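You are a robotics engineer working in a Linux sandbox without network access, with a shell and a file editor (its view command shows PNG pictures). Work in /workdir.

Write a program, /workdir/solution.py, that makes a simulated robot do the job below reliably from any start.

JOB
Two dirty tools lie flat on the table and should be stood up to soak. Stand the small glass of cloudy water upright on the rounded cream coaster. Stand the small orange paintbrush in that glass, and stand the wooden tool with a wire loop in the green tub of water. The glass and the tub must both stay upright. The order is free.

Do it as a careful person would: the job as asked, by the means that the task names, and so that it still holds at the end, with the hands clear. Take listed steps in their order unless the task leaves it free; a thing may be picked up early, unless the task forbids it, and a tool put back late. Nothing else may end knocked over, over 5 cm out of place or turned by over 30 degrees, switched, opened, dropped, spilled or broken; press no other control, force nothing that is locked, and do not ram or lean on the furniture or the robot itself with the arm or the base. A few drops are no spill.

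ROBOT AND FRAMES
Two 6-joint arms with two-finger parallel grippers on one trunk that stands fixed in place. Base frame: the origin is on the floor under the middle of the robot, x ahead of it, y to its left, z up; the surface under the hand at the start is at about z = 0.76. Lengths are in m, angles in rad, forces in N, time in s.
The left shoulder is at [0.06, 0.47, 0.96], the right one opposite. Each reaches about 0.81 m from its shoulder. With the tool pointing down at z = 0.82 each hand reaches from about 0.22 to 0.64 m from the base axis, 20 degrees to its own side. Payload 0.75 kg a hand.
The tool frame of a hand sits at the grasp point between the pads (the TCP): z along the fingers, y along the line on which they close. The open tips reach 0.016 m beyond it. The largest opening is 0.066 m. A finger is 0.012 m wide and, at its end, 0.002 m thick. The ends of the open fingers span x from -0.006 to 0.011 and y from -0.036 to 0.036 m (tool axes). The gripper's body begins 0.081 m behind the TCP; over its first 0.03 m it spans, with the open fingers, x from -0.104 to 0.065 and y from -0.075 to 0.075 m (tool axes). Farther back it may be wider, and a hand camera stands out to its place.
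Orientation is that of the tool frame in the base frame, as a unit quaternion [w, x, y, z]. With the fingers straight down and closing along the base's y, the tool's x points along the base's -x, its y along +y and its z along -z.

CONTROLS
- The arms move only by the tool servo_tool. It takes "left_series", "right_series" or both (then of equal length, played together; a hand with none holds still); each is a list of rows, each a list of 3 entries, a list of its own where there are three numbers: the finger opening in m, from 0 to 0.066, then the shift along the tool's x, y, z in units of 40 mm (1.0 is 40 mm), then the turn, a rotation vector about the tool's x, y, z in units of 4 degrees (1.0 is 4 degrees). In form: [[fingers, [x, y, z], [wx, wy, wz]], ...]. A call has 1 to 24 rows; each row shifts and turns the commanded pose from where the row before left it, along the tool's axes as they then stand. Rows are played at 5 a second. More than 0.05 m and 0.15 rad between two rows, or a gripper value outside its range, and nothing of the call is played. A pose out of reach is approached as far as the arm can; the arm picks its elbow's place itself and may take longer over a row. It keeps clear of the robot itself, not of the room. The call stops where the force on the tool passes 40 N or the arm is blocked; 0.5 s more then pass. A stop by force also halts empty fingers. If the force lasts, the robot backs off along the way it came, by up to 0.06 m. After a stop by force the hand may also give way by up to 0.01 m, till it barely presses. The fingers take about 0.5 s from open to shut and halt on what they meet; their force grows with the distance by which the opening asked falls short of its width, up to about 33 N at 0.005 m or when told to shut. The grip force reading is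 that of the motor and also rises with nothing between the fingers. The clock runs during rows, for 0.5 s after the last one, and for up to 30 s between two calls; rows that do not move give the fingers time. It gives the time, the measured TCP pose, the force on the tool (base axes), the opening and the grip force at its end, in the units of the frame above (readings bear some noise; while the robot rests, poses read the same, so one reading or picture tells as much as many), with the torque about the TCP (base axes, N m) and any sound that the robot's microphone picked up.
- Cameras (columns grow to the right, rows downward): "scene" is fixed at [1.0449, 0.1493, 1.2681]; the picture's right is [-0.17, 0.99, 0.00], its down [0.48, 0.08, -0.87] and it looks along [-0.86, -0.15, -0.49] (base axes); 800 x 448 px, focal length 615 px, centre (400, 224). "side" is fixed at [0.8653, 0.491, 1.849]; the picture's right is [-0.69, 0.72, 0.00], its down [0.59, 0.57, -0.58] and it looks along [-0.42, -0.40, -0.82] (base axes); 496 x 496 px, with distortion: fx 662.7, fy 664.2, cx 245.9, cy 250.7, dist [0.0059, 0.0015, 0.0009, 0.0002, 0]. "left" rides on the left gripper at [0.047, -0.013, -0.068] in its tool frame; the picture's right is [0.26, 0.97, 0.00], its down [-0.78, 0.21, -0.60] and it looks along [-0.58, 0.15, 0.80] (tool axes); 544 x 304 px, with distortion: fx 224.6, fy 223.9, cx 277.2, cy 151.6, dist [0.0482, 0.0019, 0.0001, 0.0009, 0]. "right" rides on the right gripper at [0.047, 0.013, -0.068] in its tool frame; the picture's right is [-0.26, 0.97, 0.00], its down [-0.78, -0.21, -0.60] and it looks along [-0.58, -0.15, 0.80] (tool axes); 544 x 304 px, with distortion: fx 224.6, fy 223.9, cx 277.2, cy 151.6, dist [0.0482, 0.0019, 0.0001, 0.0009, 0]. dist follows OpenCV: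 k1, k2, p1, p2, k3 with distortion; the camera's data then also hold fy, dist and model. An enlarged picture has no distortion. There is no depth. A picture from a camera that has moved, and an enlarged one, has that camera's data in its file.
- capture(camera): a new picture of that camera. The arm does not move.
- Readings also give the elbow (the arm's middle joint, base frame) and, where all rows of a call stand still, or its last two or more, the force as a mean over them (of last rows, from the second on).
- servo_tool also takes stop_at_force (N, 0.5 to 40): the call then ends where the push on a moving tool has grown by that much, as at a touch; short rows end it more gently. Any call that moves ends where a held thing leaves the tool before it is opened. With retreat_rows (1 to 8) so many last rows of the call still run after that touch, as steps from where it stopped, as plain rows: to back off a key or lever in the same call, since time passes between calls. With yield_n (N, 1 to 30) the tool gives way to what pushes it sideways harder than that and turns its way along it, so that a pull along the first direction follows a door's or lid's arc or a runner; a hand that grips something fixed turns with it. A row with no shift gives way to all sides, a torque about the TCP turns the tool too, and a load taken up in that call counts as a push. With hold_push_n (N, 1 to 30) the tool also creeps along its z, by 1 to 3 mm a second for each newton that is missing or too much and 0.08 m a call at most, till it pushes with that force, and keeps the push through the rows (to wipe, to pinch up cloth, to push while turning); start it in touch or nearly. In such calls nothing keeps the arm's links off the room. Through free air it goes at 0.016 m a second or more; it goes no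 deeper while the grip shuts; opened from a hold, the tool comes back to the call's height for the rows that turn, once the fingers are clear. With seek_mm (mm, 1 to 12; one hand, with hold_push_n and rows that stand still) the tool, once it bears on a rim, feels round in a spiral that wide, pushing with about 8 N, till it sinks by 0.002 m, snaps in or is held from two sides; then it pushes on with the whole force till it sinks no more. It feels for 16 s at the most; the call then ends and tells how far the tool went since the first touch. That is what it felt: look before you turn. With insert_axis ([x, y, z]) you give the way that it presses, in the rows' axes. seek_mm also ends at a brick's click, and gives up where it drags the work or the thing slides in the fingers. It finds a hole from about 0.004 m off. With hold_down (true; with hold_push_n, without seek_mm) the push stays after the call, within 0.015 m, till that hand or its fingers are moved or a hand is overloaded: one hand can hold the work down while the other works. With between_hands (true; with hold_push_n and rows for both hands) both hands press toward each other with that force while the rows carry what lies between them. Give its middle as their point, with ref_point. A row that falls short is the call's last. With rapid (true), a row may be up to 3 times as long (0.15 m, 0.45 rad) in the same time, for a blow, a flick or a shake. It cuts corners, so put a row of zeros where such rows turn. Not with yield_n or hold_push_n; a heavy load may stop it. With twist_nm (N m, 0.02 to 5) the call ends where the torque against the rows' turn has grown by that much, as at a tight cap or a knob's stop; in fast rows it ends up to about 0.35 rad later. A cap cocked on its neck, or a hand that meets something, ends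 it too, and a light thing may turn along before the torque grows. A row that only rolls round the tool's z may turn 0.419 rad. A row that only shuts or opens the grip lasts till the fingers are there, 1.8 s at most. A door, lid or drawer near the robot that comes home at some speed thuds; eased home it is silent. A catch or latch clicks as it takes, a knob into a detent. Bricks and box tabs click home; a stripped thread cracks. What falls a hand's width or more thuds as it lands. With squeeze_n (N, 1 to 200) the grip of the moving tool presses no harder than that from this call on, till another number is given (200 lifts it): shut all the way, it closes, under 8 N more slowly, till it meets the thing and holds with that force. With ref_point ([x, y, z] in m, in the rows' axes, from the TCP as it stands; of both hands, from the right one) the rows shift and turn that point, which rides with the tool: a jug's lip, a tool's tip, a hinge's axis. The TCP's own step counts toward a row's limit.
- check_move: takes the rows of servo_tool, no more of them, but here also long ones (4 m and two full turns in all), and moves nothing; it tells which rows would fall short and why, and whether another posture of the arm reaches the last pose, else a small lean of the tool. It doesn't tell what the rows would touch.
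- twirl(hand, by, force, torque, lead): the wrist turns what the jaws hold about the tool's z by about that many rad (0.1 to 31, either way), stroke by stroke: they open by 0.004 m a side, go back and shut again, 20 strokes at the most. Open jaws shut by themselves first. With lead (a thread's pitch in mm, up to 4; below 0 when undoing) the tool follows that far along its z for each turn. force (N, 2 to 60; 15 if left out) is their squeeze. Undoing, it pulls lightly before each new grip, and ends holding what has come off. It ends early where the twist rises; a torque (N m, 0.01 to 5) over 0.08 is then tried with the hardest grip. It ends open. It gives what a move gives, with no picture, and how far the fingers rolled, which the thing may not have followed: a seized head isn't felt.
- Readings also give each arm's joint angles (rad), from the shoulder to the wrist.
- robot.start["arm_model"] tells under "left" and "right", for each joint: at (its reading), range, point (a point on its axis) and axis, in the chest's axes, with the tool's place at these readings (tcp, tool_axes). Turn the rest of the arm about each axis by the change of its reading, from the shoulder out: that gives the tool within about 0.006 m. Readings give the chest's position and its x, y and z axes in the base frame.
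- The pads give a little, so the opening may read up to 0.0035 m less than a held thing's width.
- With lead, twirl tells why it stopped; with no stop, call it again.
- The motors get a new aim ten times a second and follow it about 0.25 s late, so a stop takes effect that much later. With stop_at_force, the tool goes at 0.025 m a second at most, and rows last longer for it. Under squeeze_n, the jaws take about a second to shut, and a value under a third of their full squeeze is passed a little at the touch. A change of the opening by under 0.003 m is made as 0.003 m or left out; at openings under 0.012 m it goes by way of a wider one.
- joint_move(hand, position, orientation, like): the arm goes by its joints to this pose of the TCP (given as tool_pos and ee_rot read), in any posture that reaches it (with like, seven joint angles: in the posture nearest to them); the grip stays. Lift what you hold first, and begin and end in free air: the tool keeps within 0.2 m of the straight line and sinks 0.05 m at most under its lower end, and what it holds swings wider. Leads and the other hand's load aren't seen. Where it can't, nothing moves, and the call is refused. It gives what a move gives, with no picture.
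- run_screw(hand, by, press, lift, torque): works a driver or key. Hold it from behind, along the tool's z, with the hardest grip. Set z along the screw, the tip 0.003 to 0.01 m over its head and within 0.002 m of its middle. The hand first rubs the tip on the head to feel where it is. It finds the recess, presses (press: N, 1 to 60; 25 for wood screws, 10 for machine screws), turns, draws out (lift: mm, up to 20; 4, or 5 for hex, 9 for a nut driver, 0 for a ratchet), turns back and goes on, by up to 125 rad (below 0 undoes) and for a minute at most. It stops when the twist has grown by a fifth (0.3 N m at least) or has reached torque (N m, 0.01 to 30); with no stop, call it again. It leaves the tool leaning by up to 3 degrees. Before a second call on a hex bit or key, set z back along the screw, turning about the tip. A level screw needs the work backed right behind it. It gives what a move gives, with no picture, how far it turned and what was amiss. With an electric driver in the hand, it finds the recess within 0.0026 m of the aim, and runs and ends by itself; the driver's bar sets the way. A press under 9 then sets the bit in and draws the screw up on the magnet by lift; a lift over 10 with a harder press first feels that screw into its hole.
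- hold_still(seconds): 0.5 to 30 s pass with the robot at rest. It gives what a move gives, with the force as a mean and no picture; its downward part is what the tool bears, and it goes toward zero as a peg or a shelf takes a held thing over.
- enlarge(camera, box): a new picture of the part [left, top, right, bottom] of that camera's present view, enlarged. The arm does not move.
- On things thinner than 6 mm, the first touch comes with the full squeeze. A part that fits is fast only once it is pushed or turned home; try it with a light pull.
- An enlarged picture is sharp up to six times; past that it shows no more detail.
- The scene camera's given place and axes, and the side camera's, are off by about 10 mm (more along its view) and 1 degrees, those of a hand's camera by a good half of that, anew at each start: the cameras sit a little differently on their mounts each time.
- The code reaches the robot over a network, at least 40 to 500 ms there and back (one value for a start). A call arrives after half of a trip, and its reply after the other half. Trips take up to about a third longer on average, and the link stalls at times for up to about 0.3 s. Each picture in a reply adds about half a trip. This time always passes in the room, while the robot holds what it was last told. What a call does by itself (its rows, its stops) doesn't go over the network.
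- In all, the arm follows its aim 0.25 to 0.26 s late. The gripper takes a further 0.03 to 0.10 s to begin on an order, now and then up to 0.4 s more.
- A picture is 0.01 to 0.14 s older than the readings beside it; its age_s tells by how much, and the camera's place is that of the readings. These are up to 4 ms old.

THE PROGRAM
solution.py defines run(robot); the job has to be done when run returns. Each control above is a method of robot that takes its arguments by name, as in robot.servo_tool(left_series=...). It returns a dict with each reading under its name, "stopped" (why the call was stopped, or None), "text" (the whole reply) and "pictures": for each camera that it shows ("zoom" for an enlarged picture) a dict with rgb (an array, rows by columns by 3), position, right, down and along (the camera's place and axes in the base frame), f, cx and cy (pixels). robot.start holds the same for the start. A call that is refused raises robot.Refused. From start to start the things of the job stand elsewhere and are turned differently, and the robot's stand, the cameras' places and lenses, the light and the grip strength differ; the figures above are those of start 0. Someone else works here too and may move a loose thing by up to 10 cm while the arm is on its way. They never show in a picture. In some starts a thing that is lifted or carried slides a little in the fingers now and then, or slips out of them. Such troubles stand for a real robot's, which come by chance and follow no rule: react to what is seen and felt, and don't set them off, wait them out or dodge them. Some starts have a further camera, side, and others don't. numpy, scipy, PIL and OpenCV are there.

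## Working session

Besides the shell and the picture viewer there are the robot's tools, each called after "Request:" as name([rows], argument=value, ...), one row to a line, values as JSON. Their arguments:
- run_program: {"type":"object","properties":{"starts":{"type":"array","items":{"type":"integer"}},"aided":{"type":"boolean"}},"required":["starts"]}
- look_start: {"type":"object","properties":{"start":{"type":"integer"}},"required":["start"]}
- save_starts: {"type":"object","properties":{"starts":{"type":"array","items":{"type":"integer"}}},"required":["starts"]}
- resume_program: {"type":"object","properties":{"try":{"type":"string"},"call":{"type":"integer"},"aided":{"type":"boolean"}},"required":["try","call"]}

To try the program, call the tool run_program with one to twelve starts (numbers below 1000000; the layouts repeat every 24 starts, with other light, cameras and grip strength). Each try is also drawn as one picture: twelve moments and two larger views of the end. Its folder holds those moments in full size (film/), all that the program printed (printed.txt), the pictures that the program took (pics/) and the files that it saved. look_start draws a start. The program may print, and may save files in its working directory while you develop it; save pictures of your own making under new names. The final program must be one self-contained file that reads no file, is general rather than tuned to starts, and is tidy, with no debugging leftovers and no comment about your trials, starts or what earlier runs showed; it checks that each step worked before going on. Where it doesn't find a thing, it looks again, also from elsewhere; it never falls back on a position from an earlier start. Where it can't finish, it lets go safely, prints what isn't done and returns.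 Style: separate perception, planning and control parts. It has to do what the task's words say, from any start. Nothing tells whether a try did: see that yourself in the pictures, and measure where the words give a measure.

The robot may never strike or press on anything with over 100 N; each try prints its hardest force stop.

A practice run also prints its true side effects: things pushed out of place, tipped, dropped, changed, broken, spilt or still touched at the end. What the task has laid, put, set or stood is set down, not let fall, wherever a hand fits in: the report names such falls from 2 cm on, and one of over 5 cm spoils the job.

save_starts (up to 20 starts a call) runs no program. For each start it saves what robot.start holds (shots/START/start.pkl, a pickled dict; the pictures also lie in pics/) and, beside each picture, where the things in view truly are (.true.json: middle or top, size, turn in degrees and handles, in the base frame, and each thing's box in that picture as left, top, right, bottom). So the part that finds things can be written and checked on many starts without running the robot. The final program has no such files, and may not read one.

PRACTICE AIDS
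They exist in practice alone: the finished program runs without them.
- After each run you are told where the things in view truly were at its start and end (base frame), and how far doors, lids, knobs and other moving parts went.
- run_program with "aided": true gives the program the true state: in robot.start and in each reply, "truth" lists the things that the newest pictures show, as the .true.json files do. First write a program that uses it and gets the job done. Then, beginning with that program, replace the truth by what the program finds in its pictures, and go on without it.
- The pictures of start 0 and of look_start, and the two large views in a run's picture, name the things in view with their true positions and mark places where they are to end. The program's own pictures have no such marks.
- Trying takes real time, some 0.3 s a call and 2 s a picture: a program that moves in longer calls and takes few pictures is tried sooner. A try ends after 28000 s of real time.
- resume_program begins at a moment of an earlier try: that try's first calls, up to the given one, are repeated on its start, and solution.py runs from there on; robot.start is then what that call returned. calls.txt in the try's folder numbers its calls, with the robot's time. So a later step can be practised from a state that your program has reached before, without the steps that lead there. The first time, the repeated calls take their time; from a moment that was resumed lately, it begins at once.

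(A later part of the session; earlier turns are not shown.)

Request:
run_program(starts=[264,265,266,267,268,269,270,271,272,273,274,275])

```text
start 264: the program ran to its end; ended at 554 s after 381 calls; force stops 0; side effects: none; picture: runs/031_start264/film.png
truly, at the start (base frame, m): small glass middle [0.574, -0.072, 0.785], turned -102.0 degrees; round clay coaster middle [0.3, -0.037, 0.764], turned 163.0 degrees; small paintbrush middle [0.458, -0.107, 0.762], turned 39.0 degrees; wire loop tool middle [0.341, -0.2, 0.766], turned -19.0 degrees; clay reclaim tub middle [0.551, 0.215, 0.793], turned 170.0 degrees; clear plastic film middle [0.388, 0.201, 0.773], its own corners [[0.304, 0.271, 0.76], [0.291, 0.151, 0.76], [0.472, 0.131, 0.76], [0.486, 0.248, 0.76]], 99% lying open; clear parts tray middle [0.386, 0.195, 0.769], turned -90.0 degrees; instruction leaflet middle [0.377, 0.189, 0.76], its own corners [[0.288, 0.247, 0.76], [0.308, 0.109, 0.76], [0.466, 0.132, 0.76], [0.446, 0.27, 0.76]], 100% lying open; lid middle [0.672, 0.209, 0.88], turned -96.0 degrees; used paper towel middle [0.344, 0.397, 0.765], its own corners [[0.296, 0.428, 0.763], [0.341, 0.34, 0.765], [0.392, 0.366, 0.763], [0.347, 0.454, 0.764]], 100% lying open; used paper towel middle [0.334, 0.421, 0.77], its own corners [[0.289, 0.483, 0.769], [0.352, 0.345, 0.768], [0.379, 0.359, 0.771], [0.316, 0.497, 0.771]], 90% lying open; clay mould tube middle [0.521, 0.395, 0.784], turned -90.0 degrees; vitamin bottle middle [0.672, 0.209, 0.823], turned -96.0 degrees; wheel speed dial middle [0.412, 0.481, 0.799], turned to 0.0 degrees (shut 0.0, open 180.0); vase shaping guide middle [0.366, 0.467, 0.767], turned -90.0 degrees; cardboard box middle [0.426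, 0.486, 0.801], turned -71.0 degrees
truly, at the end (base frame, m): small glass middle [0.303, -0.036, 0.793], turned -117.0 degrees; round clay coaster middle [0.3, -0.037, 0.764], turned 163.0 degrees; small paintbrush middle [0.298, -0.027, 0.81], turned -63.0 degrees; wire loop tool middle [0.559, 0.233, 0.813], turned -119.0 degrees; clay reclaim tub middle [0.551, 0.215, 0.793], turned 170.0 degrees; wheel head middle [0.408, 0.546, 0.841], turned -90.0 degrees; wheel speed dial middle [0.412, 0.481, 0.799], turned to 0.0 degrees (shut 0.0, open 180.0); wheel spindle middle [0.408, 0.546, 0.832], turned to -0.0 degrees (shut 0.0, open 360.0); used paper towel middle [0.334, 0.421, 0.77], its own corners [[0.289, 0.483, 0.769], [0.352, 0.345, 0.768], [0.379, 0.359, 0.771], [0.316, 0.497, 0.771]], 90% lying open; used paper towel middle [0.344, 0.397, 0.765], its own corners [[0.296, 0.428, 0.763], [0.341, 0.34, 0.765], [0.392, 0.366, 0.763], [0.347, 0.454, 0.764]], 100% lying open; splash pan middle [0.408, 0.546, 0.827], turned -79.0 degrees; cardboard box middle [0.426, 0.486, 0.801], turned -71.0 degrees; vase shaping guide middle [0.366, 0.467, 0.767], turned -90.0 degrees; bowl shaping guide middle [0.381, 0.482, 0.767], turned -90.0 degrees; mini pottery wheel middle [0.408, 0.546, 0.796], turned -79.0 degrees; smeared foil scrap middle [0.291, 0.529, 0.764], its own corners [[0.269, 0.557, 0.763], [0.275, 0.497, 0.763], [0.313, 0.501, 0.763], [0.307, 0.561, 0.763]], 100% lying open
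truly, parts that move: wheel speed dial turns from 0 (shut) to 180 (open) degrees: 0 at the start, 0 to 0 on the way, 0 at the end; wheel spindle turns from 0 (shut) to 360 (open) degrees: -0 at the start, -0 to -0 on the way, -0 at the end

start 265: the program ran to its end; ended at 372 s after 317 calls; force stops 0; side effects: none; picture: runs/031_start265/film.png
truly, at the start (base frame, m): small glass middle [0.444, -0.017, 0.785], turned -85.0 degrees; round clay coaster middle [0.293, 0.039, 0.764], turned -94.0 degrees; small paintbrush middle [0.446, -0.124, 0.762], turned 72.0 degrees; wire loop tool middle [0.306, -0.051, 0.766], turned -179.0 degrees; clay reclaim tub middle [0.544, 0.066, 0.793], turned 164.0 degrees; clear plastic film middle [0.388, 0.201, 0.773], its own corners [[0.304, 0.271, 0.76], [0.291, 0.151, 0.76], [0.472, 0.131, 0.76], [0.486, 0.248, 0.76]], 99% lying open; clear parts tray middle [0.386, 0.195, 0.769], turned -90.0 degrees; instruction leaflet middle [0.377, 0.189, 0.76], its own corners [[0.288, 0.247, 0.76], [0.308, 0.109, 0.76], [0.466, 0.132, 0.76], [0.446, 0.27, 0.76]], 100% lying open; used paper towel middle [0.344, 0.397, 0.765], its own corners [[0.296, 0.428, 0.763], [0.341, 0.34, 0.765], [0.392, 0.366, 0.763], [0.347, 0.454, 0.764]], 100% lying open; lid middle [0.672, 0.209, 0.88], turned -96.0 degrees; used paper towel middle [0.334, 0.421, 0.77], its own corners [[0.289, 0.483, 0.769], [0.352, 0.345, 0.768], [0.379, 0.359, 0.771], [0.316, 0.497, 0.771]], 90% lying open; clay mould tube middle [0.521, 0.395, 0.784], turned -90.0 degrees; vitamin bottle middle [0.672, 0.209, 0.823], turned -96.0 degrees; vase shaping guide middle [0.366, 0.467, 0.767], turned -90.0 degrees; wheel speed dial middle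 [0.412, 0.481, 0.799], turned to 0.0 degrees (shut 0.0, open 180.0); cardboard box middle [0.426, 0.486, 0.801], turned -71.0 degrees
truly, at the end (base frame, m): small glass middle [0.294, 0.042, 0.793], turned -85.0 degrees; round clay coaster middle [0.293, 0.039, 0.764], turned -94.0 degrees; small paintbrush middle [0.288, 0.051, 0.81], turned -50.0 degrees; wire loop tool middle [0.562, 0.065, 0.813], turned 176.0 degrees; clay reclaim tub middle [0.544, 0.066, 0.793], turned 164.0 degrees; wheel head middle [0.408, 0.546, 0.841], turned -90.0 degrees; wheel speed dial middle [0.412, 0.481, 0.799], turned to 0.0 degrees (shut 0.0, open 180.0); wheel spindle middle [0.408, 0.546, 0.832], turned to -0.0 degrees (shut 0.0, open 360.0); used paper towel middle [0.334, 0.421, 0.77], its own corners [[0.289, 0.483, 0.769], [0.352, 0.345, 0.768], [0.379, 0.359, 0.771], [0.316, 0.497, 0.771]], 90% lying open; used paper towel middle [0.344, 0.397, 0.765], its own corners [[0.296, 0.428, 0.763], [0.341, 0.34, 0.765], [0.392, 0.366, 0.763], [0.347, 0.454, 0.764]], 100% lying open; splash pan middle [0.408, 0.546, 0.827], turned -79.0 degrees; cardboard box middle [0.426, 0.486, 0.801], turned -71.0 degrees; vase shaping guide middle [0.366, 0.467, 0.767], turned -90.0 degrees; bowl shaping guide middle [0.381, 0.482, 0.767], turned -90.0 degrees; mini pottery wheel middle [0.408, 0.546, 0.796], turned -79.0 degrees; smeared foil scrap middle [0.291, 0.529, 0.764], its own corners [[0.269, 0.557, 0.763], [0.275, 0.497, 0.763], [0.313, 0.501, 0.763], [0.307, 0.561, 0.763]], 100% lying open
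truly, parts that move: wheel speed dial turns from 0 (shut) to 180 (open) degrees: 0 at the start, 0 to 0 on the way, 0 at the end; wheel spindle turns from 0 (shut) to 360 (open) degrees: -0 at the start, -0 to -0 on the way, -0 at the end

start 266: the program ran to its end; ended at 549 s after 562 calls; force stops 0; side effects: none; picture: runs/031_start266/film.png
truly, at the start (base frame, m): small glass middle [0.353, -0.03, 0.785], turned -176.0 degrees; round clay coaster middle [0.384, 0.115, 0.764], turned 74.0 degrees; small paintbrush middle [0.47, -0.054, 0.762], turned -160.0 degrees; wire loop tool middle [0.321, -0.136, 0.766], turned 44.0 degrees; clay reclaim tub middle [0.565, 0.049, 0.793], turned -130.0 degrees; clear plastic film middle [0.338, 0.251, 0.773], its own corners [[0.254, 0.321, 0.76], [0.241, 0.201, 0.76], [0.422, 0.181, 0.76], [0.436, 0.298, 0.76]], 99% lying open; clear parts tray middle [0.336, 0.245, 0.769], turned -90.0 degrees; instruction leaflet middle [0.327, 0.239, 0.76], its own corners [[0.238, 0.297, 0.76], [0.258, 0.159, 0.76], [0.416, 0.182, 0.76], [0.396, 0.32, 0.76]], 100% lying open; lid middle [0.622, 0.259, 0.88], turned -96.0 degrees; vitamin bottle middle [0.622, 0.259, 0.823], turned -96.0 degrees; used paper towel middle [0.294, 0.447, 0.765], its own corners [[0.246, 0.478, 0.763], [0.291, 0.39, 0.765], [0.342, 0.416, 0.763], [0.297, 0.504, 0.764]], 100% lying open; used paper towel middle [0.284, 0.471, 0.77], its own corners [[0.239, 0.533, 0.769], [0.302, 0.395, 0.768], [0.329, 0.409, 0.771], [0.266, 0.547, 0.771]], 90% lying open; wheel speed dial middle [0.362, 0.531, 0.799], turned to 0.0 degrees (shut 0.0, open 180.0)
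truly, at the end (base frame, m): small glass middle [0.384, 0.11, 0.793], turned 176.0 degrees; round clay coaster middle [0.384, 0.115, 0.764], turned 74.0 degrees; small paintbrush middle [0.394, 0.114, 0.81], turned -153.0 degrees; wire loop tool middle [0.577, 0.034, 0.813], turned 124.0 degrees; clay reclaim tub middle [0.565, 0.049, 0.793], turned -130.0 degrees; wheel speed dial middle [0.362, 0.531, 0.799], turned to 0.0 degrees (shut 0.0, open 180.0); wheel head middle [0.358, 0.596, 0.841], turned -90.0 degrees; used paper towel middle [0.294, 0.447, 0.765], its own corners [[0.246, 0.478, 0.763], [0.291, 0.39, 0.765], [0.342, 0.416, 0.763], [0.297, 0.504, 0.764]], 100% lying open; used paper towel middle [0.284, 0.471, 0.77], its own corners [[0.239, 0.533, 0.769], [0.302, 0.395, 0.768], [0.329, 0.409, 0.771], [0.266, 0.547, 0.771]], 90% lying open; cardboard box middle [0.376, 0.536, 0.801], turned -71.0 degrees; clear plastic film middle [0.338, 0.251, 0.773], its own corners [[0.254, 0.321, 0.76], [0.241, 0.201, 0.76], [0.422, 0.181, 0.76], [0.436, 0.298, 0.76]], 99% lying open; splash pan middle [0.358, 0.596, 0.827], turned -79.0 degrees; vase shaping guide middle [0.316, 0.517, 0.767], turned -90.0 degrees; clear parts tray middle [0.336, 0.245, 0.769], turned -90.0 degrees; bowl shaping guide middle [0.331, 0.532, 0.767], turned -90.0 degrees; instruction leaflet middle [0.327, 0.239, 0.76], its own corners [[0.238, 0.297, 0.76], [0.258, 0.159, 0.76], [0.416, 0.182, 0.76], [0.396, 0.32, 0.76]], 100% lying open
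truly, parts that move: wheel speed dial turns from 0 (shut) to 180 (open) degrees: 0 at the start, 0 to 0 on the way, 0 at the end; wheel spindle turns from 0 (shut) to 360 (open) degrees: -0 at the start, -0 to -0 on the way, -0 at the end; tea light carton lid turns from 0 (shut) to 170 (open) degrees: -0 at the start, -0 to -0 on the way, -0 at the end
Trying again: the wire loop tool is not where it was.
Trying again: the left arm stopped: stopped in row 6 (left hand): the held thing left the tool; the commanded pose is now the measured one.

start 267: the program ran to its end; ended at 341 s after 325 calls; force stops 0; side effects: none; picture: runs/031_start267/film.png
truly, at the start (base frame, m): small glass middle [0.482, -0.057, 0.785], turned -53.0 degrees; round clay coaster middle [0.34, 0.113, 0.764], turned 82.0 degrees; small paintbrush middle [0.389, 0.011, 0.762], turned 90.0 degrees; wire loop tool middle [0.303, -0.042, 0.766], turned 31.0 degrees; clay reclaim tub middle [0.565, 0.13, 0.793], turned 137.0 degrees; clear plastic film middle [0.338, 0.251, 0.773], its own corners [[0.254, 0.321, 0.76], [0.241, 0.201, 0.76], [0.422, 0.181, 0.76], [0.436, 0.298, 0.76]], 99% lying open; clear parts tray middle [0.336, 0.245, 0.769], turned -90.0 degrees; instruction leaflet middle [0.327, 0.239, 0.76], its own corners [[0.238, 0.297, 0.76], [0.258, 0.159, 0.76], [0.416, 0.182, 0.76], [0.396, 0.32, 0.76]], 100% lying open; lid middle [0.622, 0.259, 0.88], turned -96.0 degrees; vitamin bottle middle [0.622, 0.259, 0.823], turned -96.0 degrees; used paper towel middle [0.294, 0.447, 0.765], its own corners [[0.246, 0.478, 0.763], [0.291, 0.39, 0.765], [0.342, 0.416, 0.763], [0.297, 0.504, 0.764]], 100% lying open; used paper towel middle [0.284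, 0.471, 0.77], its own corners [[0.239, 0.533, 0.769], [0.302, 0.395, 0.768], [0.329, 0.409, 0.771], [0.266, 0.547, 0.771]], 90% lying open
truly, at the end (base frame, m): small glass middle [0.34, 0.111, 0.793], turned -68.0 degrees; round clay coaster middle [0.34, 0.113, 0.764], turned 82.0 degrees; small paintbrush middle [0.335, 0.12, 0.81], turned -77.0 degrees; wire loop tool middle [0.586, 0.132, 0.815], turned -177.0 degrees; clay reclaim tub middle [0.565, 0.13, 0.793], turned 137.0 degrees; wheel speed dial middle [0.362, 0.531, 0.799], turned to 0.0 degrees (shut 0.0, open 180.0); wheel head middle [0.358, 0.596, 0.841], turned -90.0 degrees; used paper towel middle [0.294, 0.447, 0.765], its own corners [[0.246, 0.478, 0.763], [0.291, 0.39, 0.765], [0.342, 0.416, 0.763], [0.297, 0.504, 0.764]], 100% lying open; used paper towel middle [0.284, 0.471, 0.77], its own corners [[0.239, 0.533, 0.769], [0.302, 0.395, 0.768], [0.329, 0.409, 0.771], [0.266, 0.547, 0.771]], 90% lying open; cardboard box middle [0.376, 0.536, 0.801], turned -71.0 degrees; splash pan middle [0.358, 0.596, 0.827], turned -79.0 degrees; clear plastic film middle [0.338, 0.251, 0.773], its own corners [[0.254, 0.321, 0.76], [0.241, 0.201, 0.76], [0.422, 0.181, 0.76], [0.436, 0.298, 0.76]], 99% lying open; vase shaping guide middle [0.316, 0.517, 0.767], turned -90.0 degrees; clear parts tray middle [0.336, 0.245, 0.769], turned -90.0 degrees; bowl shaping guide middle [0.331, 0.532, 0.767], turned -90.0 degrees; instruction leaflet middle [0.327, 0.239, 0.76], its own corners [[0.238, 0.297, 0.76], [0.258, 0.159, 0.76], [0.416, 0.182, 0.76], [0.396, 0.32, 0.76]], 100% lying open
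truly, parts that move: wheel speed dial turns from 0 (shut) to 180 (open) degrees: 0 at the start, 0 to 0 on the way, 0 at the end; tea light carton lid turns from 0 (shut) to 170 (open) degrees: -0 at the start, -0 to -0 on the way, -0 at the end; wheel spindle turns from 0 (shut) to 360 (open) degrees: -0 at the start, -0 to -0 on the way, -0 at the end

start 268: the program ran to its end; ended at 361 s after 386 calls; force stops 0; side effects: none; picture: runs/031_start268/film.png
truly, at the start (base frame, m): small glass middle [0.507, -0.033, 0.785], turned 37.0 degrees; round clay coaster middle [0.283, 0.115, 0.764], turned -163.0 degrees; small paintbrush middle [0.399, -0.163, 0.762], turned -57.0 degrees; wire loop tool middle [0.296, -0.121, 0.766], turned 49.0 degrees; clay reclaim tub middle [0.554, 0.142, 0.793], turned 179.0 degrees; clear plastic film middle [0.338, 0.251, 0.773], its own corners [[0.254, 0.321, 0.76], [0.241, 0.201, 0.76], [0.422, 0.181, 0.76], [0.436, 0.298, 0.76]], 99% lying open; clear parts tray middle [0.336, 0.245, 0.769], turned -90.0 degrees; instruction leaflet middle [0.327, 0.239, 0.76], its own corners [[0.238, 0.297, 0.76], [0.258, 0.159, 0.76], [0.416, 0.182, 0.76], [0.396, 0.32, 0.76]], 100% lying open; lid middle [0.622, 0.259, 0.88], turned -96.0 degrees; vitamin bottle middle [0.622, 0.259, 0.823], turned -96.0 degrees; used paper towel middle [0.294, 0.447, 0.765], its own corners [[0.246, 0.477, 0.763], [0.292, 0.39, 0.765], [0.342, 0.416, 0.763], [0.297, 0.504, 0.764]], 100% lying open; used paper towel middle [0.285, 0.471, 0.77], its own corners [[0.24, 0.533, 0.769], [0.302, 0.395, 0.768], [0.329, 0.409, 0.771], [0.267, 0.547, 0.771]], 90% lying open
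truly, at the end (base frame, m): small glass middle [0.289, 0.115, 0.793], turned 67.0 degrees; round clay coaster middle [0.283, 0.115, 0.764], turned -163.0 degrees; small paintbrush middle [0.288, 0.126, 0.81], turned -75.0 degrees; wire loop tool middle [0.557, 0.123, 0.813], turned 97.0 degrees; clay reclaim tub middle [0.554, 0.142, 0.793], turned 179.0 degrees; wheel speed dial middle [0.362, 0.531, 0.799], turned to 0.0 degrees (shut 0.0, open 180.0); wheel head middle [0.358, 0.596, 0.841], turned -90.0 degrees; used paper towel middle [0.294, 0.447, 0.765], its own corners [[0.246, 0.477, 0.763], [0.292, 0.39, 0.765], [0.342, 0.416, 0.763], [0.297, 0.504, 0.764]], 100% lying open; used paper towel middle [0.285, 0.471, 0.77], its own corners [[0.24, 0.533, 0.769], [0.302, 0.395, 0.768], [0.329, 0.409, 0.771], [0.267, 0.547, 0.771]], 90% lying open; cardboard box middle [0.376, 0.536, 0.801], turned -71.0 degrees; clear plastic film middle [0.338, 0.251, 0.773], its own corners [[0.254, 0.321, 0.76], [0.241, 0.201, 0.76], [0.422, 0.181, 0.76], [0.436, 0.298, 0.76]], 99% lying open; splash pan middle [0.358, 0.596, 0.827], turned -79.0 degrees; vase shaping guide middle [0.316, 0.517, 0.767], turned -90.0 degrees; clear parts tray middle [0.336, 0.245, 0.769], turned -90.0 degrees; bowl shaping guide middle [0.331, 0.531, 0.767], turned -90.0 degrees; instruction leaflet middle [0.327, 0.239, 0.76], its own corners [[0.238, 0.297, 0.76], [0.258, 0.159, 0.76], [0.416, 0.182, 0.76], [0.396, 0.32, 0.76]], 100% lying open
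truly, parts that move: wheel speed dial turns from 0 (shut) to 180 (open) degrees: 0 at the start, 0 to 0 on the way, 0 at the end; wheel spindle turns from 0 (shut) to 360 (open) degrees: -0 at the start, -0 to -0 on the way, -0 at the end

start 269: the program ran to its end; ended at 490 s after 413 calls; force stops 0; side effects: none; picture: runs/031_start269/film.png
truly, at the start (base frame, m): small glass middle [0.387, -0.063, 0.785], turned -17.0 degrees; round clay coaster middle [0.292, 0.111, 0.764], turned 13.0 degrees; small paintbrush middle [0.488, -0.05, 0.762], turned -151.0 degrees; wire loop tool middle [0.25, -0.137, 0.766], turned 96.0 degrees; clay reclaim tub middle [0.42, 0.097, 0.793], turned 113.0 degrees; clear plastic film middle [0.338, 0.251, 0.773], its own corners [[0.254, 0.321, 0.76], [0.241, 0.201, 0.76], [0.422, 0.181, 0.76], [0.436, 0.298, 0.76]], 99% lying open; clear parts tray middle [0.336, 0.245, 0.769], turned -90.0 degrees; instruction leaflet middle [0.327, 0.239, 0.76], its own corners [[0.238, 0.297, 0.76], [0.258, 0.159, 0.76], [0.416, 0.182, 0.76], [0.396, 0.32, 0.76]], 100% lying open; lid middle [0.622, 0.259, 0.88], turned -96.0 degrees
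truly, at the end (base frame, m): small glass middle [0.294, 0.111, 0.793], turned -17.0 degrees; round clay coaster middle [0.292, 0.111, 0.764], turned 13.0 degrees; small paintbrush middle [0.302, 0.117, 0.81], turned -154.0 degrees; wire loop tool middle [0.436, 0.109, 0.814], turned -151.0 degrees; clay reclaim tub middle [0.42, 0.097, 0.793], turned 113.0 degrees; wheel speed dial middle [0.362, 0.531, 0.799], turned to 0.0 degrees (shut 0.0, open 180.0); used paper towel middle [0.294, 0.447, 0.765], its own corners [[0.246, 0.478, 0.763], [0.291, 0.39, 0.765], [0.342, 0.416, 0.763], [0.297, 0.504, 0.764]], 100% lying open; wheel head middle [0.358, 0.596, 0.841], turned -90.0 degrees; used paper towel middle [0.284, 0.471, 0.77], its own corners [[0.239, 0.533, 0.769], [0.302, 0.395, 0.768], [0.329, 0.409, 0.771], [0.266, 0.547, 0.771]], 90% lying open; cardboard box middle [0.376, 0.536, 0.801], turned -71.0 degrees; clear plastic film middle [0.338, 0.251, 0.773], its own corners [[0.254, 0.321, 0.76], [0.241, 0.201, 0.76], [0.422, 0.181, 0.76], [0.436, 0.298, 0.76]], 99% lying open; splash pan middle [0.358, 0.596, 0.827], turned -79.0 degrees; vase shaping guide middle [0.316, 0.517, 0.767], turned -90.0 degrees; clear parts tray middle [0.336, 0.245, 0.769], turned -90.0 degrees; bowl shaping guide middle [0.331, 0.532, 0.767], turned -90.0 degrees; instruction leaflet middle [0.327, 0.239, 0.76], its own corners [[0.238, 0.297, 0.76], [0.258, 0.159, 0.76], [0.416, 0.182, 0.76], [0.396, 0.32, 0.76]], 100% lying open
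truly, parts that move: wheel speed dial turns from 0 (shut) to 180 (open) degrees: 0 at the start, 0 to 0 on the way, 0 at the end; wheel spindle turns from 0 (shut) to 360 (open) degrees: -0 at the start, -0 to -0 on the way, -0 at the end
Trying again: the paintbrush is not where it was.

start 270: the program ran to its end; ended at 317 s after 314 calls; force stops 0; side effects: none; picture: runs/031_start270/film.png
truly, at the start (base frame, m): small glass middle [0.452, -0.099, 0.785], turned -57.0 degrees; round clay coaster middle [0.386, 0.111, 0.764], turned -177.0 degrees; small paintbrush middle [0.423, -0.17, 0.762], turned -10.0 degrees; wire loop tool middle [0.303, -0.01, 0.766], turned 90.0 degrees; clay reclaim tub middle [0.518, 0.137, 0.793], turned -39.0 degrees; clear plastic film middle [0.338, 0.251, 0.773], its own corners [[0.254, 0.321, 0.76], [0.241, 0.201, 0.76], [0.422, 0.181, 0.76], [0.436, 0.298, 0.76]], 99% lying open; clear parts tray middle [0.336, 0.245, 0.769], turned -90.0 degrees; instruction leaflet middle [0.327, 0.239, 0.76], its own corners [[0.238, 0.297, 0.76], [0.258, 0.159, 0.76], [0.416, 0.182, 0.76], [0.396, 0.32, 0.76]], 100% lying open; lid middle [0.622, 0.259, 0.88], turned -96.0 degrees
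truly, at the end (base frame, m): small glass middle [0.391, 0.111, 0.793], turned -87.0 degrees; round clay coaster middle [0.386, 0.111, 0.764], turned -177.0 degrees; small paintbrush middle [0.391, 0.121, 0.81], turned -90.0 degrees; wire loop tool middle [0.523, 0.119, 0.813], turned 108.0 degrees; clay reclaim tub middle [0.518, 0.137, 0.793], turned -39.0 degrees; wheel speed dial middle [0.362, 0.531, 0.799], turned to 0.0 degrees (shut 0.0, open 180.0); wheel head middle [0.358, 0.596, 0.841], turned -90.0 degrees; used paper towel middle [0.294, 0.447, 0.765], its own corners [[0.246, 0.478, 0.763], [0.291, 0.39, 0.765], [0.342, 0.416, 0.763], [0.297, 0.504, 0.764]], 100% lying open; used paper towel middle [0.284, 0.471, 0.77], its own corners [[0.239, 0.533, 0.769], [0.302, 0.395, 0.768], [0.329, 0.409, 0.771], [0.266, 0.547, 0.771]], 90% lying open; cardboard box middle [0.376, 0.536, 0.801], turned -71.0 degrees; splash pan middle [0.358, 0.596, 0.827], turned -79.0 degrees; clear plastic film middle [0.338, 0.251, 0.773], its own corners [[0.254, 0.321, 0.76], [0.241, 0.201, 0.76], [0.422, 0.181, 0.76], [0.436, 0.298, 0.76]], 99% lying open; vase shaping guide middle [0.316, 0.517, 0.767], turned -90.0 degrees; clear parts tray middle [0.336, 0.245, 0.769], turned -90.0 degrees; bowl shaping guide middle [0.331, 0.532, 0.767], turned -90.0 degrees; instruction leaflet middle [0.327, 0.239, 0.76], its own corners [[0.238, 0.297, 0.76], [0.258, 0.159, 0.76], [0.416, 0.182, 0.76], [0.396, 0.32, 0.76]], 100% lying open
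truly, parts that move: wheel speed dial turns from 0 (shut) to 180 (open) degrees: 0 at the start, 0 to 0 on the way, 0 at the end; wheel spindle turns from 0 (shut) to 360 (open) degrees: -0 at the start, -0 to -0 on the way, -0 at the end

start 271: the program ran to its end; ended at 423 s after 375 calls; force stops 0; side effects: none; picture: runs/031_start271/film.png
truly, at the start (base frame, m): small glass middle [0.476, -0.057, 0.785], turned 23.0 degrees; round clay coaster middle [0.34, 0.099, 0.764], turned 97.0 degrees; small paintbrush middle [0.431, -0.168, 0.762], turned 32.0 degrees; wire loop tool middle [0.247, -0.09, 0.766], turned 103.0 degrees; clay reclaim tub middle [0.555, 0.087, 0.793], turned 68.0 degrees; clear plastic film middle [0.338, 0.251, 0.773], its own corners [[0.254, 0.321, 0.76], [0.241, 0.201, 0.76], [0.422, 0.181, 0.76], [0.436, 0.298, 0.76]], 99% lying open; clear parts tray middle [0.336, 0.245, 0.769], turned -90.0 degrees; instruction leaflet middle [0.327, 0.239, 0.76], its own corners [[0.238, 0.297, 0.76], [0.258, 0.159, 0.76], [0.416, 0.182, 0.76], [0.396, 0.32, 0.76]], 100% lying open; lid middle [0.622, 0.259, 0.88], turned -96.0 degrees
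truly, at the end (base frame, m): small glass middle [0.342, 0.097, 0.793], turned 8.0 degrees; round clay coaster middle [0.34, 0.099, 0.764], turned 97.0 degrees; small paintbrush middle [0.339, 0.106, 0.81], turned -77.0 degrees; wire loop tool middle [0.559, 0.066, 0.815], turned 104.0 degrees; clay reclaim tub middle [0.555, 0.087, 0.793], turned 68.0 degrees; wheel speed dial middle [0.362, 0.531, 0.799], turned to 0.0 degrees (shut 0.0, open 180.0); wheel head middle [0.358, 0.596, 0.841], turned -90.0 degrees; used paper towel middle [0.294, 0.447, 0.765], its own corners [[0.246, 0.478, 0.763], [0.291, 0.39, 0.765], [0.342, 0.416, 0.763], [0.297, 0.504, 0.764]], 100% lying open; used paper towel middle [0.284, 0.471, 0.77], its own corners [[0.239, 0.533, 0.769], [0.302, 0.395, 0.768], [0.329, 0.409, 0.771], [0.266, 0.547, 0.771]], 90% lying open; cardboard box middle [0.376, 0.536, 0.801], turned -71.0 degrees; splash pan middle [0.358, 0.596, 0.827], turned -79.0 degrees; clear plastic film middle [0.338, 0.251, 0.773], its own corners [[0.254, 0.321, 0.76], [0.241, 0.201, 0.76], [0.422, 0.181, 0.76], [0.436, 0.298, 0.76]], 99% lying open; vase shaping guide middle [0.316, 0.517, 0.767], turned -90.0 degrees; clear parts tray middle [0.336, 0.245, 0.769], turned -90.0 degrees; bowl shaping guide middle [0.331, 0.532, 0.767], turned -90.0 degrees; torn foil strip middle [0.544, 0.512, 0.832], turned -90.0 degrees
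truly, parts that move: wheel speed dial turns from 0 (shut) to 180 (open) degrees: 0 at the start, 0 to 0 on the way, 0 at the end; tea light carton lid turns from 0 (shut) to 170 (open) degrees: -0 at the start, -0 to -0 on the way, -0 at the end

start 272: the program ran to its end; ended at 509 s after 497 calls; force stops 1, the hardest at 40 N; side effects: none; picture: runs/031_start272/film.png
truly, at the start (base frame, m): small glass middle [0.536, -0.139, 0.785], turned -151.0 degrees; round clay coaster middle [0.398, 0.067, 0.764], turned -78.0 degrees; small paintbrush middle [0.447, -0.07, 0.762], turned -109.0 degrees; wire loop tool middle [0.301, -0.165, 0.766], turned 178.0 degrees; clay reclaim tub middle [0.543, 0.09, 0.793], turned -164.0 degrees; clear plastic film middle [0.388, 0.201, 0.773], its own corners [[0.304, 0.271, 0.76], [0.291, 0.151, 0.76], [0.472, 0.131, 0.76], [0.486, 0.248, 0.76]], 99% lying open; clear parts tray middle [0.386, 0.195, 0.769], turned -90.0 degrees; instruction leaflet middle [0.377, 0.189, 0.76], its own corners [[0.288, 0.247, 0.76], [0.308, 0.109, 0.76], [0.466, 0.132, 0.76], [0.446, 0.27, 0.76]], 100% lying open; used paper towel middle [0.344, 0.397, 0.765], its own corners [[0.296, 0.427, 0.763], [0.342, 0.34, 0.765], [0.392, 0.366, 0.763], [0.347, 0.454, 0.764]], 100% lying open; used paper towel middle [0.335, 0.421, 0.77], its own corners [[0.29, 0.483, 0.769], [0.352, 0.345, 0.768], [0.379, 0.359, 0.771], [0.317, 0.497, 0.771]], 90% lying open
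truly, at the end (base frame, m): small glass middle [0.4, 0.066, 0.793], turned -120.0 degrees; round clay coaster middle [0.398, 0.067, 0.764], turned -78.0 degrees; small paintbrush middle [0.411, 0.067, 0.81], turned -165.0 degrees; wire loop tool middle [0.562, 0.089, 0.813], turned -179.0 degrees; clay reclaim tub middle [0.543, 0.09, 0.793], turned -164.0 degrees; wheel head middle [0.408, 0.546, 0.841], turned -90.0 degrees; wheel speed dial middle [0.412, 0.481, 0.799], turned to 0.0 degrees (shut 0.0, open 180.0); used paper towel middle [0.335, 0.421, 0.77], its own corners [[0.29, 0.483, 0.769], [0.352, 0.345, 0.768], [0.379, 0.359, 0.771], [0.317, 0.497, 0.771]], 90% lying open; splash pan middle [0.408, 0.546, 0.827], turned -79.0 degrees; used paper towel middle [0.344, 0.397, 0.765], its own corners [[0.296, 0.427, 0.763], [0.342, 0.34, 0.765], [0.392, 0.366, 0.763], [0.347, 0.454, 0.764]], 100% lying open; cardboard box middle [0.426, 0.486, 0.801], turned -71.0 degrees; vase shaping guide middle [0.366, 0.467, 0.767], turned -90.0 degrees; bowl shaping guide middle [0.381, 0.481, 0.767], turned -90.0 degrees; mini pottery wheel middle [0.408, 0.546, 0.796], turned -79.0 degrees; smeared foil scrap middle [0.291, 0.529, 0.764], its own corners [[0.269, 0.557, 0.763], [0.275, 0.497, 0.763], [0.313, 0.501, 0.763], [0.307, 0.561, 0.763]], 100% lying open; clay comb middle [0.34, 0.544, 0.764], turned -90.0 degrees
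truly, parts that move: wheel speed dial turns from 0 (shut) to 180 (open) degrees: 0 at the start, 0 to 0 on the way, 0 at the end
Trying again: the glass does not go into its place.

start 273: the program ran to its end; ended at 411 s after 321 calls; force stops 0; side effects: none; picture: runs/031_start273/film.png
truly, at the start (base frame, m): small glass middle [0.548, -0.192, 0.785], turned -99.0 degrees; round clay coaster middle [0.328, -0.02, 0.764], turned -117.0 degrees; small paintbrush middle [0.498, -0.269, 0.762], turned 59.0 degrees; wire loop tool middle [0.316, -0.309, 0.766], turned 5.0 degrees; clay reclaim tub middle [0.556, 0.056, 0.793], turned -19.0 degrees; clear plastic film middle [0.388, 0.101, 0.773], its own corners [[0.304, 0.171, 0.76], [0.291, 0.051, 0.76], [0.472, 0.031, 0.76], [0.486, 0.148, 0.76]], 99% lying open; clear parts tray middle [0.386, 0.095, 0.769], turned -90.0 degrees; instruction leaflet middle [0.377, 0.089, 0.76], its own corners [[0.288, 0.147, 0.76], [0.308, 0.009, 0.76], [0.466, 0.032, 0.76], [0.446, 0.17, 0.76]], 100% lying open; lid middle [0.672, 0.109, 0.88], turned -96.0 degrees; used paper towel middle [0.344, 0.297, 0.765], its own corners [[0.296, 0.327, 0.763], [0.342, 0.24, 0.765], [0.392, 0.266, 0.763], [0.347, 0.354, 0.764]], 100% lying open; vitamin bottle middle [0.672, 0.109, 0.823], turned -96.0 degrees; used paper towel middle [0.335, 0.321, 0.77], its own corners [[0.29, 0.383, 0.769], [0.352, 0.245, 0.768], [0.379, 0.259, 0.771], [0.317, 0.397, 0.771]], 90% lying open; clay mould tube middle [0.521, 0.295, 0.784], turned -90.0 degrees; wheel speed dial middle [0.412, 0.381, 0.799], turned to 0.0 degrees (shut 0.0, open 180.0); vase shaping guide middle [0.366, 0.367, 0.767], turned -90.0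 degrees; cardboard box middle [0.426, 0.386, 0.801], turned -71.0 degrees
truly, at the end (base frame, m): small glass middle [0.332, -0.023, 0.793], turned -99.0 degrees; round clay coaster middle [0.328, -0.021, 0.764], turned -117.0 degrees; small paintbrush middle [0.326, -0.015, 0.81], turned -46.0 degrees; wire loop tool middle [0.572, 0.067, 0.813], turned -148.0 degrees; clay reclaim tub middle [0.556, 0.056, 0.793], turned -19.0 degrees; wheel head middle [0.408, 0.446, 0.841], turned -90.0 degrees; splash pan middle [0.408, 0.446, 0.827], turned -79.0 degrees; wheel speed dial middle [0.412, 0.381, 0.799], turned to 0.0 degrees (shut 0.0, open 180.0); mini pottery wheel middle [0.408, 0.446, 0.796], turned -79.0 degrees; cardboard box middle [0.426, 0.386, 0.801], turned -71.0 degrees; vase shaping guide middle [0.366, 0.367, 0.767], turned -90.0 degrees; bowl shaping guide middle [0.381, 0.381, 0.767], turned -90.0 degrees; used paper towel middle [0.335, 0.321, 0.77], its own corners [[0.29, 0.383, 0.769], [0.352, 0.245, 0.768], [0.379, 0.259, 0.771], [0.317, 0.397, 0.771]], 90% lying open; smeared foil scrap middle [0.291, 0.429, 0.764], its own corners [[0.269, 0.457, 0.763], [0.275, 0.397, 0.763], [0.313, 0.401, 0.763], [0.307, 0.461, 0.763]], 100% lying open; clay comb middle [0.34, 0.444, 0.764], turned -90.0 degrees; used paper towel middle [0.344, 0.297, 0.765], its own corners [[0.296, 0.327, 0.763], [0.342, 0.24, 0.765], [0.392, 0.266, 0.763], [0.347, 0.354, 0.764]], 100% lying open
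truly, parts that move: wheel speed dial turns from 0 (shut) to 180 (open) degrees: 0 at the start, 0 to 0 on the way, 0 at the end; wheel spindle turns from 0 (shut) to 360 (open) degrees: -0 at the start, -0 to -0 on the way, -0 at the end

start 274: the program ran to its end; ended at 572 s after 474 calls; force stops 0; side effects: none; picture: runs/031_start274/film.png
truly, at the start (base frame, m): small glass middle [0.468, 0.017, 0.785], turned 50.0 degrees; round clay coaster middle [0.352, -0.001, 0.764], turned 115.0 degrees; small paintbrush middle [0.376, -0.086, 0.762], turned -2.0 degrees; wire loop tool middle [0.23, -0.112, 0.766], turned -94.0 degrees; clay reclaim tub middle [0.57, 0.117, 0.793], turned 114.0 degrees; clear plastic film middle [0.338, 0.251, 0.773], its own corners [[0.254, 0.321, 0.76], [0.241, 0.201, 0.76], [0.422, 0.181, 0.76], [0.436, 0.298, 0.76]], 99% lying open; clear parts tray middle [0.336, 0.245, 0.769], turned -90.0 degrees; instruction leaflet middle [0.327, 0.239, 0.76], its own corners [[0.238, 0.297, 0.76], [0.258, 0.159, 0.76], [0.416, 0.182, 0.76], [0.396, 0.32, 0.76]], 100% lying open; lid middle [0.622, 0.259, 0.88], turned -96.0 degrees; vitamin bottle middle [0.622, 0.259, 0.823], turned -96.0 degrees; used paper towel middle [0.294, 0.447, 0.765], its own corners [[0.246, 0.477, 0.763], [0.292, 0.39, 0.765], [0.342, 0.416, 0.763], [0.297, 0.504, 0.764]], 100% lying open; used paper towel middle [0.285, 0.471, 0.77], its own corners [[0.24, 0.533, 0.769], [0.302, 0.395, 0.768], [0.329, 0.409, 0.771], [0.267, 0.547, 0.771]], 90% lying open
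truly, at the end (base frame, m): small glass middle [0.355, -0.004, 0.793], turned 42.0 degrees; round clay coaster middle [0.352, -0.001, 0.764], turned 115.0 degrees; small paintbrush middle [0.35, 0.005, 0.81], turned -63.0 degrees; wire loop tool middle [0.589, 0.121, 0.813], turned -165.0 degrees; clay reclaim tub middle [0.57, 0.117, 0.793], turned 114.0 degrees; used paper towel middle [0.294, 0.447, 0.765], its own corners [[0.246, 0.477, 0.763], [0.292, 0.39, 0.765], [0.342, 0.416, 0.763], [0.297, 0.504, 0.764]], 100% lying open; wheel speed dial middle [0.362, 0.531, 0.799], turned to 0.0 degrees (shut 0.0, open 180.0); wheel head middle [0.358, 0.596, 0.841], turned -90.0 degrees; used paper towel middle [0.285, 0.471, 0.77], its own corners [[0.24, 0.533, 0.769], [0.302, 0.395, 0.768], [0.329, 0.409, 0.771], [0.267, 0.547, 0.771]], 90% lying open; cardboard box middle [0.376, 0.536, 0.801], turned -71.0 degrees; clear plastic film middle [0.338, 0.251, 0.773], its own corners [[0.254, 0.321, 0.76], [0.241, 0.201, 0.76], [0.422, 0.181, 0.76], [0.436, 0.298, 0.76]], 99% lying open; splash pan middle [0.358, 0.596, 0.827], turned -79.0 degrees; vase shaping guide middle [0.316, 0.517, 0.767], turned -90.0 degrees; clear parts tray middle [0.336, 0.245, 0.769], turned -90.0 degrees; bowl shaping guide middle [0.331, 0.531, 0.767], turned -90.0 degrees; instruction leaflet middle [0.327, 0.239, 0.76], its own corners [[0.238, 0.297, 0.76], [0.258, 0.159, 0.76], [0.416, 0.182, 0.76], [0.396, 0.32, 0.76]], 100% lying open
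truly, parts that move: wheel speed dial turns from 0 (shut) to 180 (open) degrees: 0 at the start, 0 to 0 on the way, 0 at the end; tea light carton lid turns from 0 (shut) to 170 (open) degrees: -0 at the start, -0 to -0 on the way, -0 at the end
Trying again: the wire loop tool is not where it was.
Trying again: the left arm stopped: stopped in row 6 (left hand): the held thing left the tool; the commanded pose is now the measured one.
Trying again: the left arm stopped: stopped in row 8 (left hand): the held thing left the tool; the commanded pose is now the measured one.

start 275: the program ran to its end; ended at 459 s after 494 calls; force stops 0; side effects: none; picture: runs/031_start275/film.png
truly, at the start (base frame, m): small glass middle [0.402, 0.047, 0.785], turned 14.0 degrees; round clay coaster middle [0.229, 0.0, 0.764], turned -85.0 degrees; small paintbrush middle [0.525, -0.154, 0.762], turned -158.0 degrees; wire loop tool middle [0.446, -0.114, 0.766], turned 89.0 degrees; clay reclaim tub middle [0.51, 0.075, 0.793], turned -109.0 degrees; clear plastic film middle [0.338, 0.251, 0.773], its own corners [[0.254, 0.321, 0.76], [0.241, 0.201, 0.76], [0.422, 0.181, 0.76], [0.436, 0.298, 0.76]], 99% lying open; clear parts tray middle [0.336, 0.245, 0.769], turned -90.0 degrees; instruction leaflet middle [0.327, 0.239, 0.76], its own corners [[0.238, 0.297, 0.76], [0.258, 0.159, 0.76], [0.416, 0.182, 0.76], [0.396, 0.32, 0.76]], 100% lying open; lid middle [0.622, 0.259, 0.88], turned -96.0 degrees
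truly, at the end (base frame, m): small glass middle [0.228, -0.002, 0.793], turned -12.0 degrees; round clay coaster middle [0.229, 0.0, 0.764], turned -85.0 degrees; small paintbrush middle [0.223, 0.007, 0.81], turned -58.0 degrees; wire loop tool middle [0.529, 0.08, 0.814], turned -151.0 degrees; clay reclaim tub middle [0.51, 0.075, 0.793], turned -109.0 degrees; wheel speed dial middle [0.362, 0.531, 0.799], turned to 0.0 degrees (shut 0.0, open 180.0); used paper towel middle [0.294, 0.447, 0.765], its own corners [[0.246, 0.477, 0.763], [0.292, 0.39, 0.765], [0.342, 0.416, 0.763], [0.297, 0.504, 0.764]], 100% lying open; wheel head middle [0.358, 0.596, 0.841], turned -90.0 degrees; used paper towel middle [0.285, 0.471, 0.77], its own corners [[0.24, 0.533, 0.769], [0.302, 0.395, 0.768], [0.329, 0.409, 0.771], [0.267, 0.547, 0.771]], 90% lying open; clear plastic film middle [0.338, 0.251, 0.773], its own corners [[0.254, 0.321, 0.76], [0.241, 0.201, 0.76], [0.422, 0.181, 0.76], [0.436, 0.298, 0.76]], 99% lying open; cardboard box middle [0.376, 0.536, 0.801], turned -71.0 degrees; splash pan middle [0.358, 0.596, 0.827], turned -79.0 degrees; vase shaping guide middle [0.316, 0.517, 0.767], turned -90.0 degrees; clear parts tray middle [0.336, 0.245, 0.769], turned -90.0 degrees; bowl shaping guide middle [0.331, 0.531, 0.767], turned -90.0 degrees; instruction leaflet middle [0.327, 0.239, 0.76], its own corners [[0.238, 0.297, 0.76], [0.258, 0.159, 0.76], [0.416, 0.182, 0.76], [0.396, 0.32, 0.76]], 100% lying open
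truly, parts that move: wheel speed dial turns from 0 (shut) to 180 (open) degrees: 0 at the start, 0 to 0 on the way, 0 at the end; wheel spindle turns from 0 (shut) to 360 (open) degrees: -0 at the start, -0 to -0 on the way, -0 at the end
Trying again: the right arm stopped: stopped in row 13 (right hand): the held thing left the tool; the commanded pose is now the measured one.
```

```bash
cd /workdir && md5sum solution.py && wc -l solution.py && ls runs | tail -30 && cat runs/031_start272/printed.txt | head -50 && cat runs/031_start272/calls.txt | cut -c1-200 | head -150
```

```text
257f20eb5587a9ca3ad8a19d656cefd1  solution.py
1716 solution.py
028_start169
028_start170
028_start171
028_start241
028_start245
028_start246
029_start252
029_start253
029_start254
029_start255
029_start256
029_start257
029_start258
029_start259
029_start260
029_start261
029_start262
029_start263
031_start264
031_start265
031_start266
031_start267
031_start268
031_start269
031_start270
031_start271
031_start272
031_start273
031_start274
031_start275
Trying again: the glass does not go into its place.
1 4.6 s servo_tool
2 5.4 s servo_tool
3 10.1 s servo_tool
4 10.9 s servo_tool
5 11.0 s enlarge
6 11.2 s enlarge
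7 11.4 s enlarge
8 11.6 s enlarge
9 11.9 s enlarge
10 12.1 s enlarge
11 12.3 s enlarge
12 12.5 s enlarge
13 12.7 s enlarge
14 12.9 s enlarge
15 18.3 s servo_tool
16 19.1 s servo_tool
17 19.3 s enlarge
18 19.4 s enlarge
19 19.6 s enlarge
20 19.8 s enlarge
21 22.6 s servo_tool
22 23.4 s servo_tool
23 23.5 s enlarge
24 23.7 s enlarge
25 23.9 s enlarge
26 24.1 s enlarge
27 27.6 s servo_tool
28 28.5 s servo_tool
29 28.6 s enlarge
30 28.8 s enlarge
31 32.4 s servo_tool
32 35.8 s servo_tool
33 36.7 s servo_tool
34 36.8 s enlarge
35 37.0 s enlarge
36 37.2 s enlarge
37 37.4 s enlarge
38 41.3 s servo_tool
39 42.1 s servo_tool
40 42.3 s enlarge
41 42.5 s enlarge
42 42.7 s enlarge
43 42.9 s enlarge
44 48.0 s servo_tool
45 48.8 s servo_tool
46 49.0 s enlarge
47 49.2 s enlarge
48 49.3 s enlarge
49 49.5 s enlarge
50 52.9 s servo_tool
51 53.7 s servo_tool
52 53.8 s enlarge
53 54.0 s enlarge
54 54.2 s enlarge
55 54.4 s enlarge
56 57.8 s servo_tool
57 58.6 s servo_tool
58 63.8 s servo_tool
59 64.6 s servo_tool
60 64.8 s enlarge
61 65.0 s enlarge
62 65.2 s enlarge
63 65.3 s enlarge
64 67.9 s servo_tool
65 68.7 s servo_tool
66 68.8 s enlarge
67 69.0 s enlarge
68 69.2 s enlarge
69 69.4 s enlarge
70 73.0 s servo_tool
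71 73.9 s servo_tool
72 74.0 s enlarge
73 74.2 s enlarge
74 77.7 s servo_tool
75 81.2 s servo_tool
76 82.0 s servo_tool
77 82.1 s enlarge
78 82.3 s enlarge
79 82.5 s enlarge
80 82.7 s enlarge
81 86.7 s servo_tool
82 87.5 s servo_tool
83 87.6 s enlarge
84 87.8 s enlarge
85 88.0 s enlarge
86 88.2 s enlarge
87 93.3 s servo_tool
88 94.2 s servo_tool
89 94.3 s enlarge
90 94.5 s enlarge
91 94.7 s enlarge
92 94.9 s enlarge
93 98.4 s servo_tool
94 99.3 s servo_tool
95 99.4 s enlarge
96 99.6 s enlarge
97 99.8 s enlarge
98 100.0 s enlarge
99 103.3 s servo_tool
100 104.1 s servo_tool
101 129.2 s servo_tool
102 130.0 s servo_tool
103 130.1 s enlarge
104 130.3 s enlarge
105 130.5 s enlarge
106 130.7 s enlarge
107 132.9 s servo_tool
108 133.7 s servo_tool
109 133.8 s enlarge
110 134.1 s enlarge
111 134.3 s enlarge
112 134.5 s enlarge
113 137.2 s servo_tool
114 138.3 s servo_tool
115 139.3 s servo_tool
116 140.3 s servo_tool
117 142.8 s servo_tool
118 145.0 s servo_tool
119 146.0 s servo_tool
120 146.1 s enlarge
121 146.3 s enlarge
122 146.6 s enlarge
123 146.8 s enlarge
124 151.5 s servo_tool
125 152.3 s servo_tool
126 152.4 s enlarge
127 152.7 s enlarge
128 152.9 s enlarge
129 153.1 s enlarge
130 153.3 s enlarge
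131 157.3 s servo_tool
132 158.2 s servo_tool
133 158.3 s enlarge
134 158.5 s enlarge
135 158.7 s enlarge
136 158.9 s enlarge
137 161.5 s servo_tool
138 162.6 s servo_tool
139 163.6 s servo_tool
140 164.6 s servo_tool
141 166.0 s servo_tool
142 167.0 s servo_tool
143 167.8 s servo_tool
144 167.9 s enlarge
145 168.2 s enlarge
146 168.4 s enlarge
147 168.6 s enlarge
148 170.2 s servo_tool
149 171.3 s servo_tool
150 171.4 s enlarge
```

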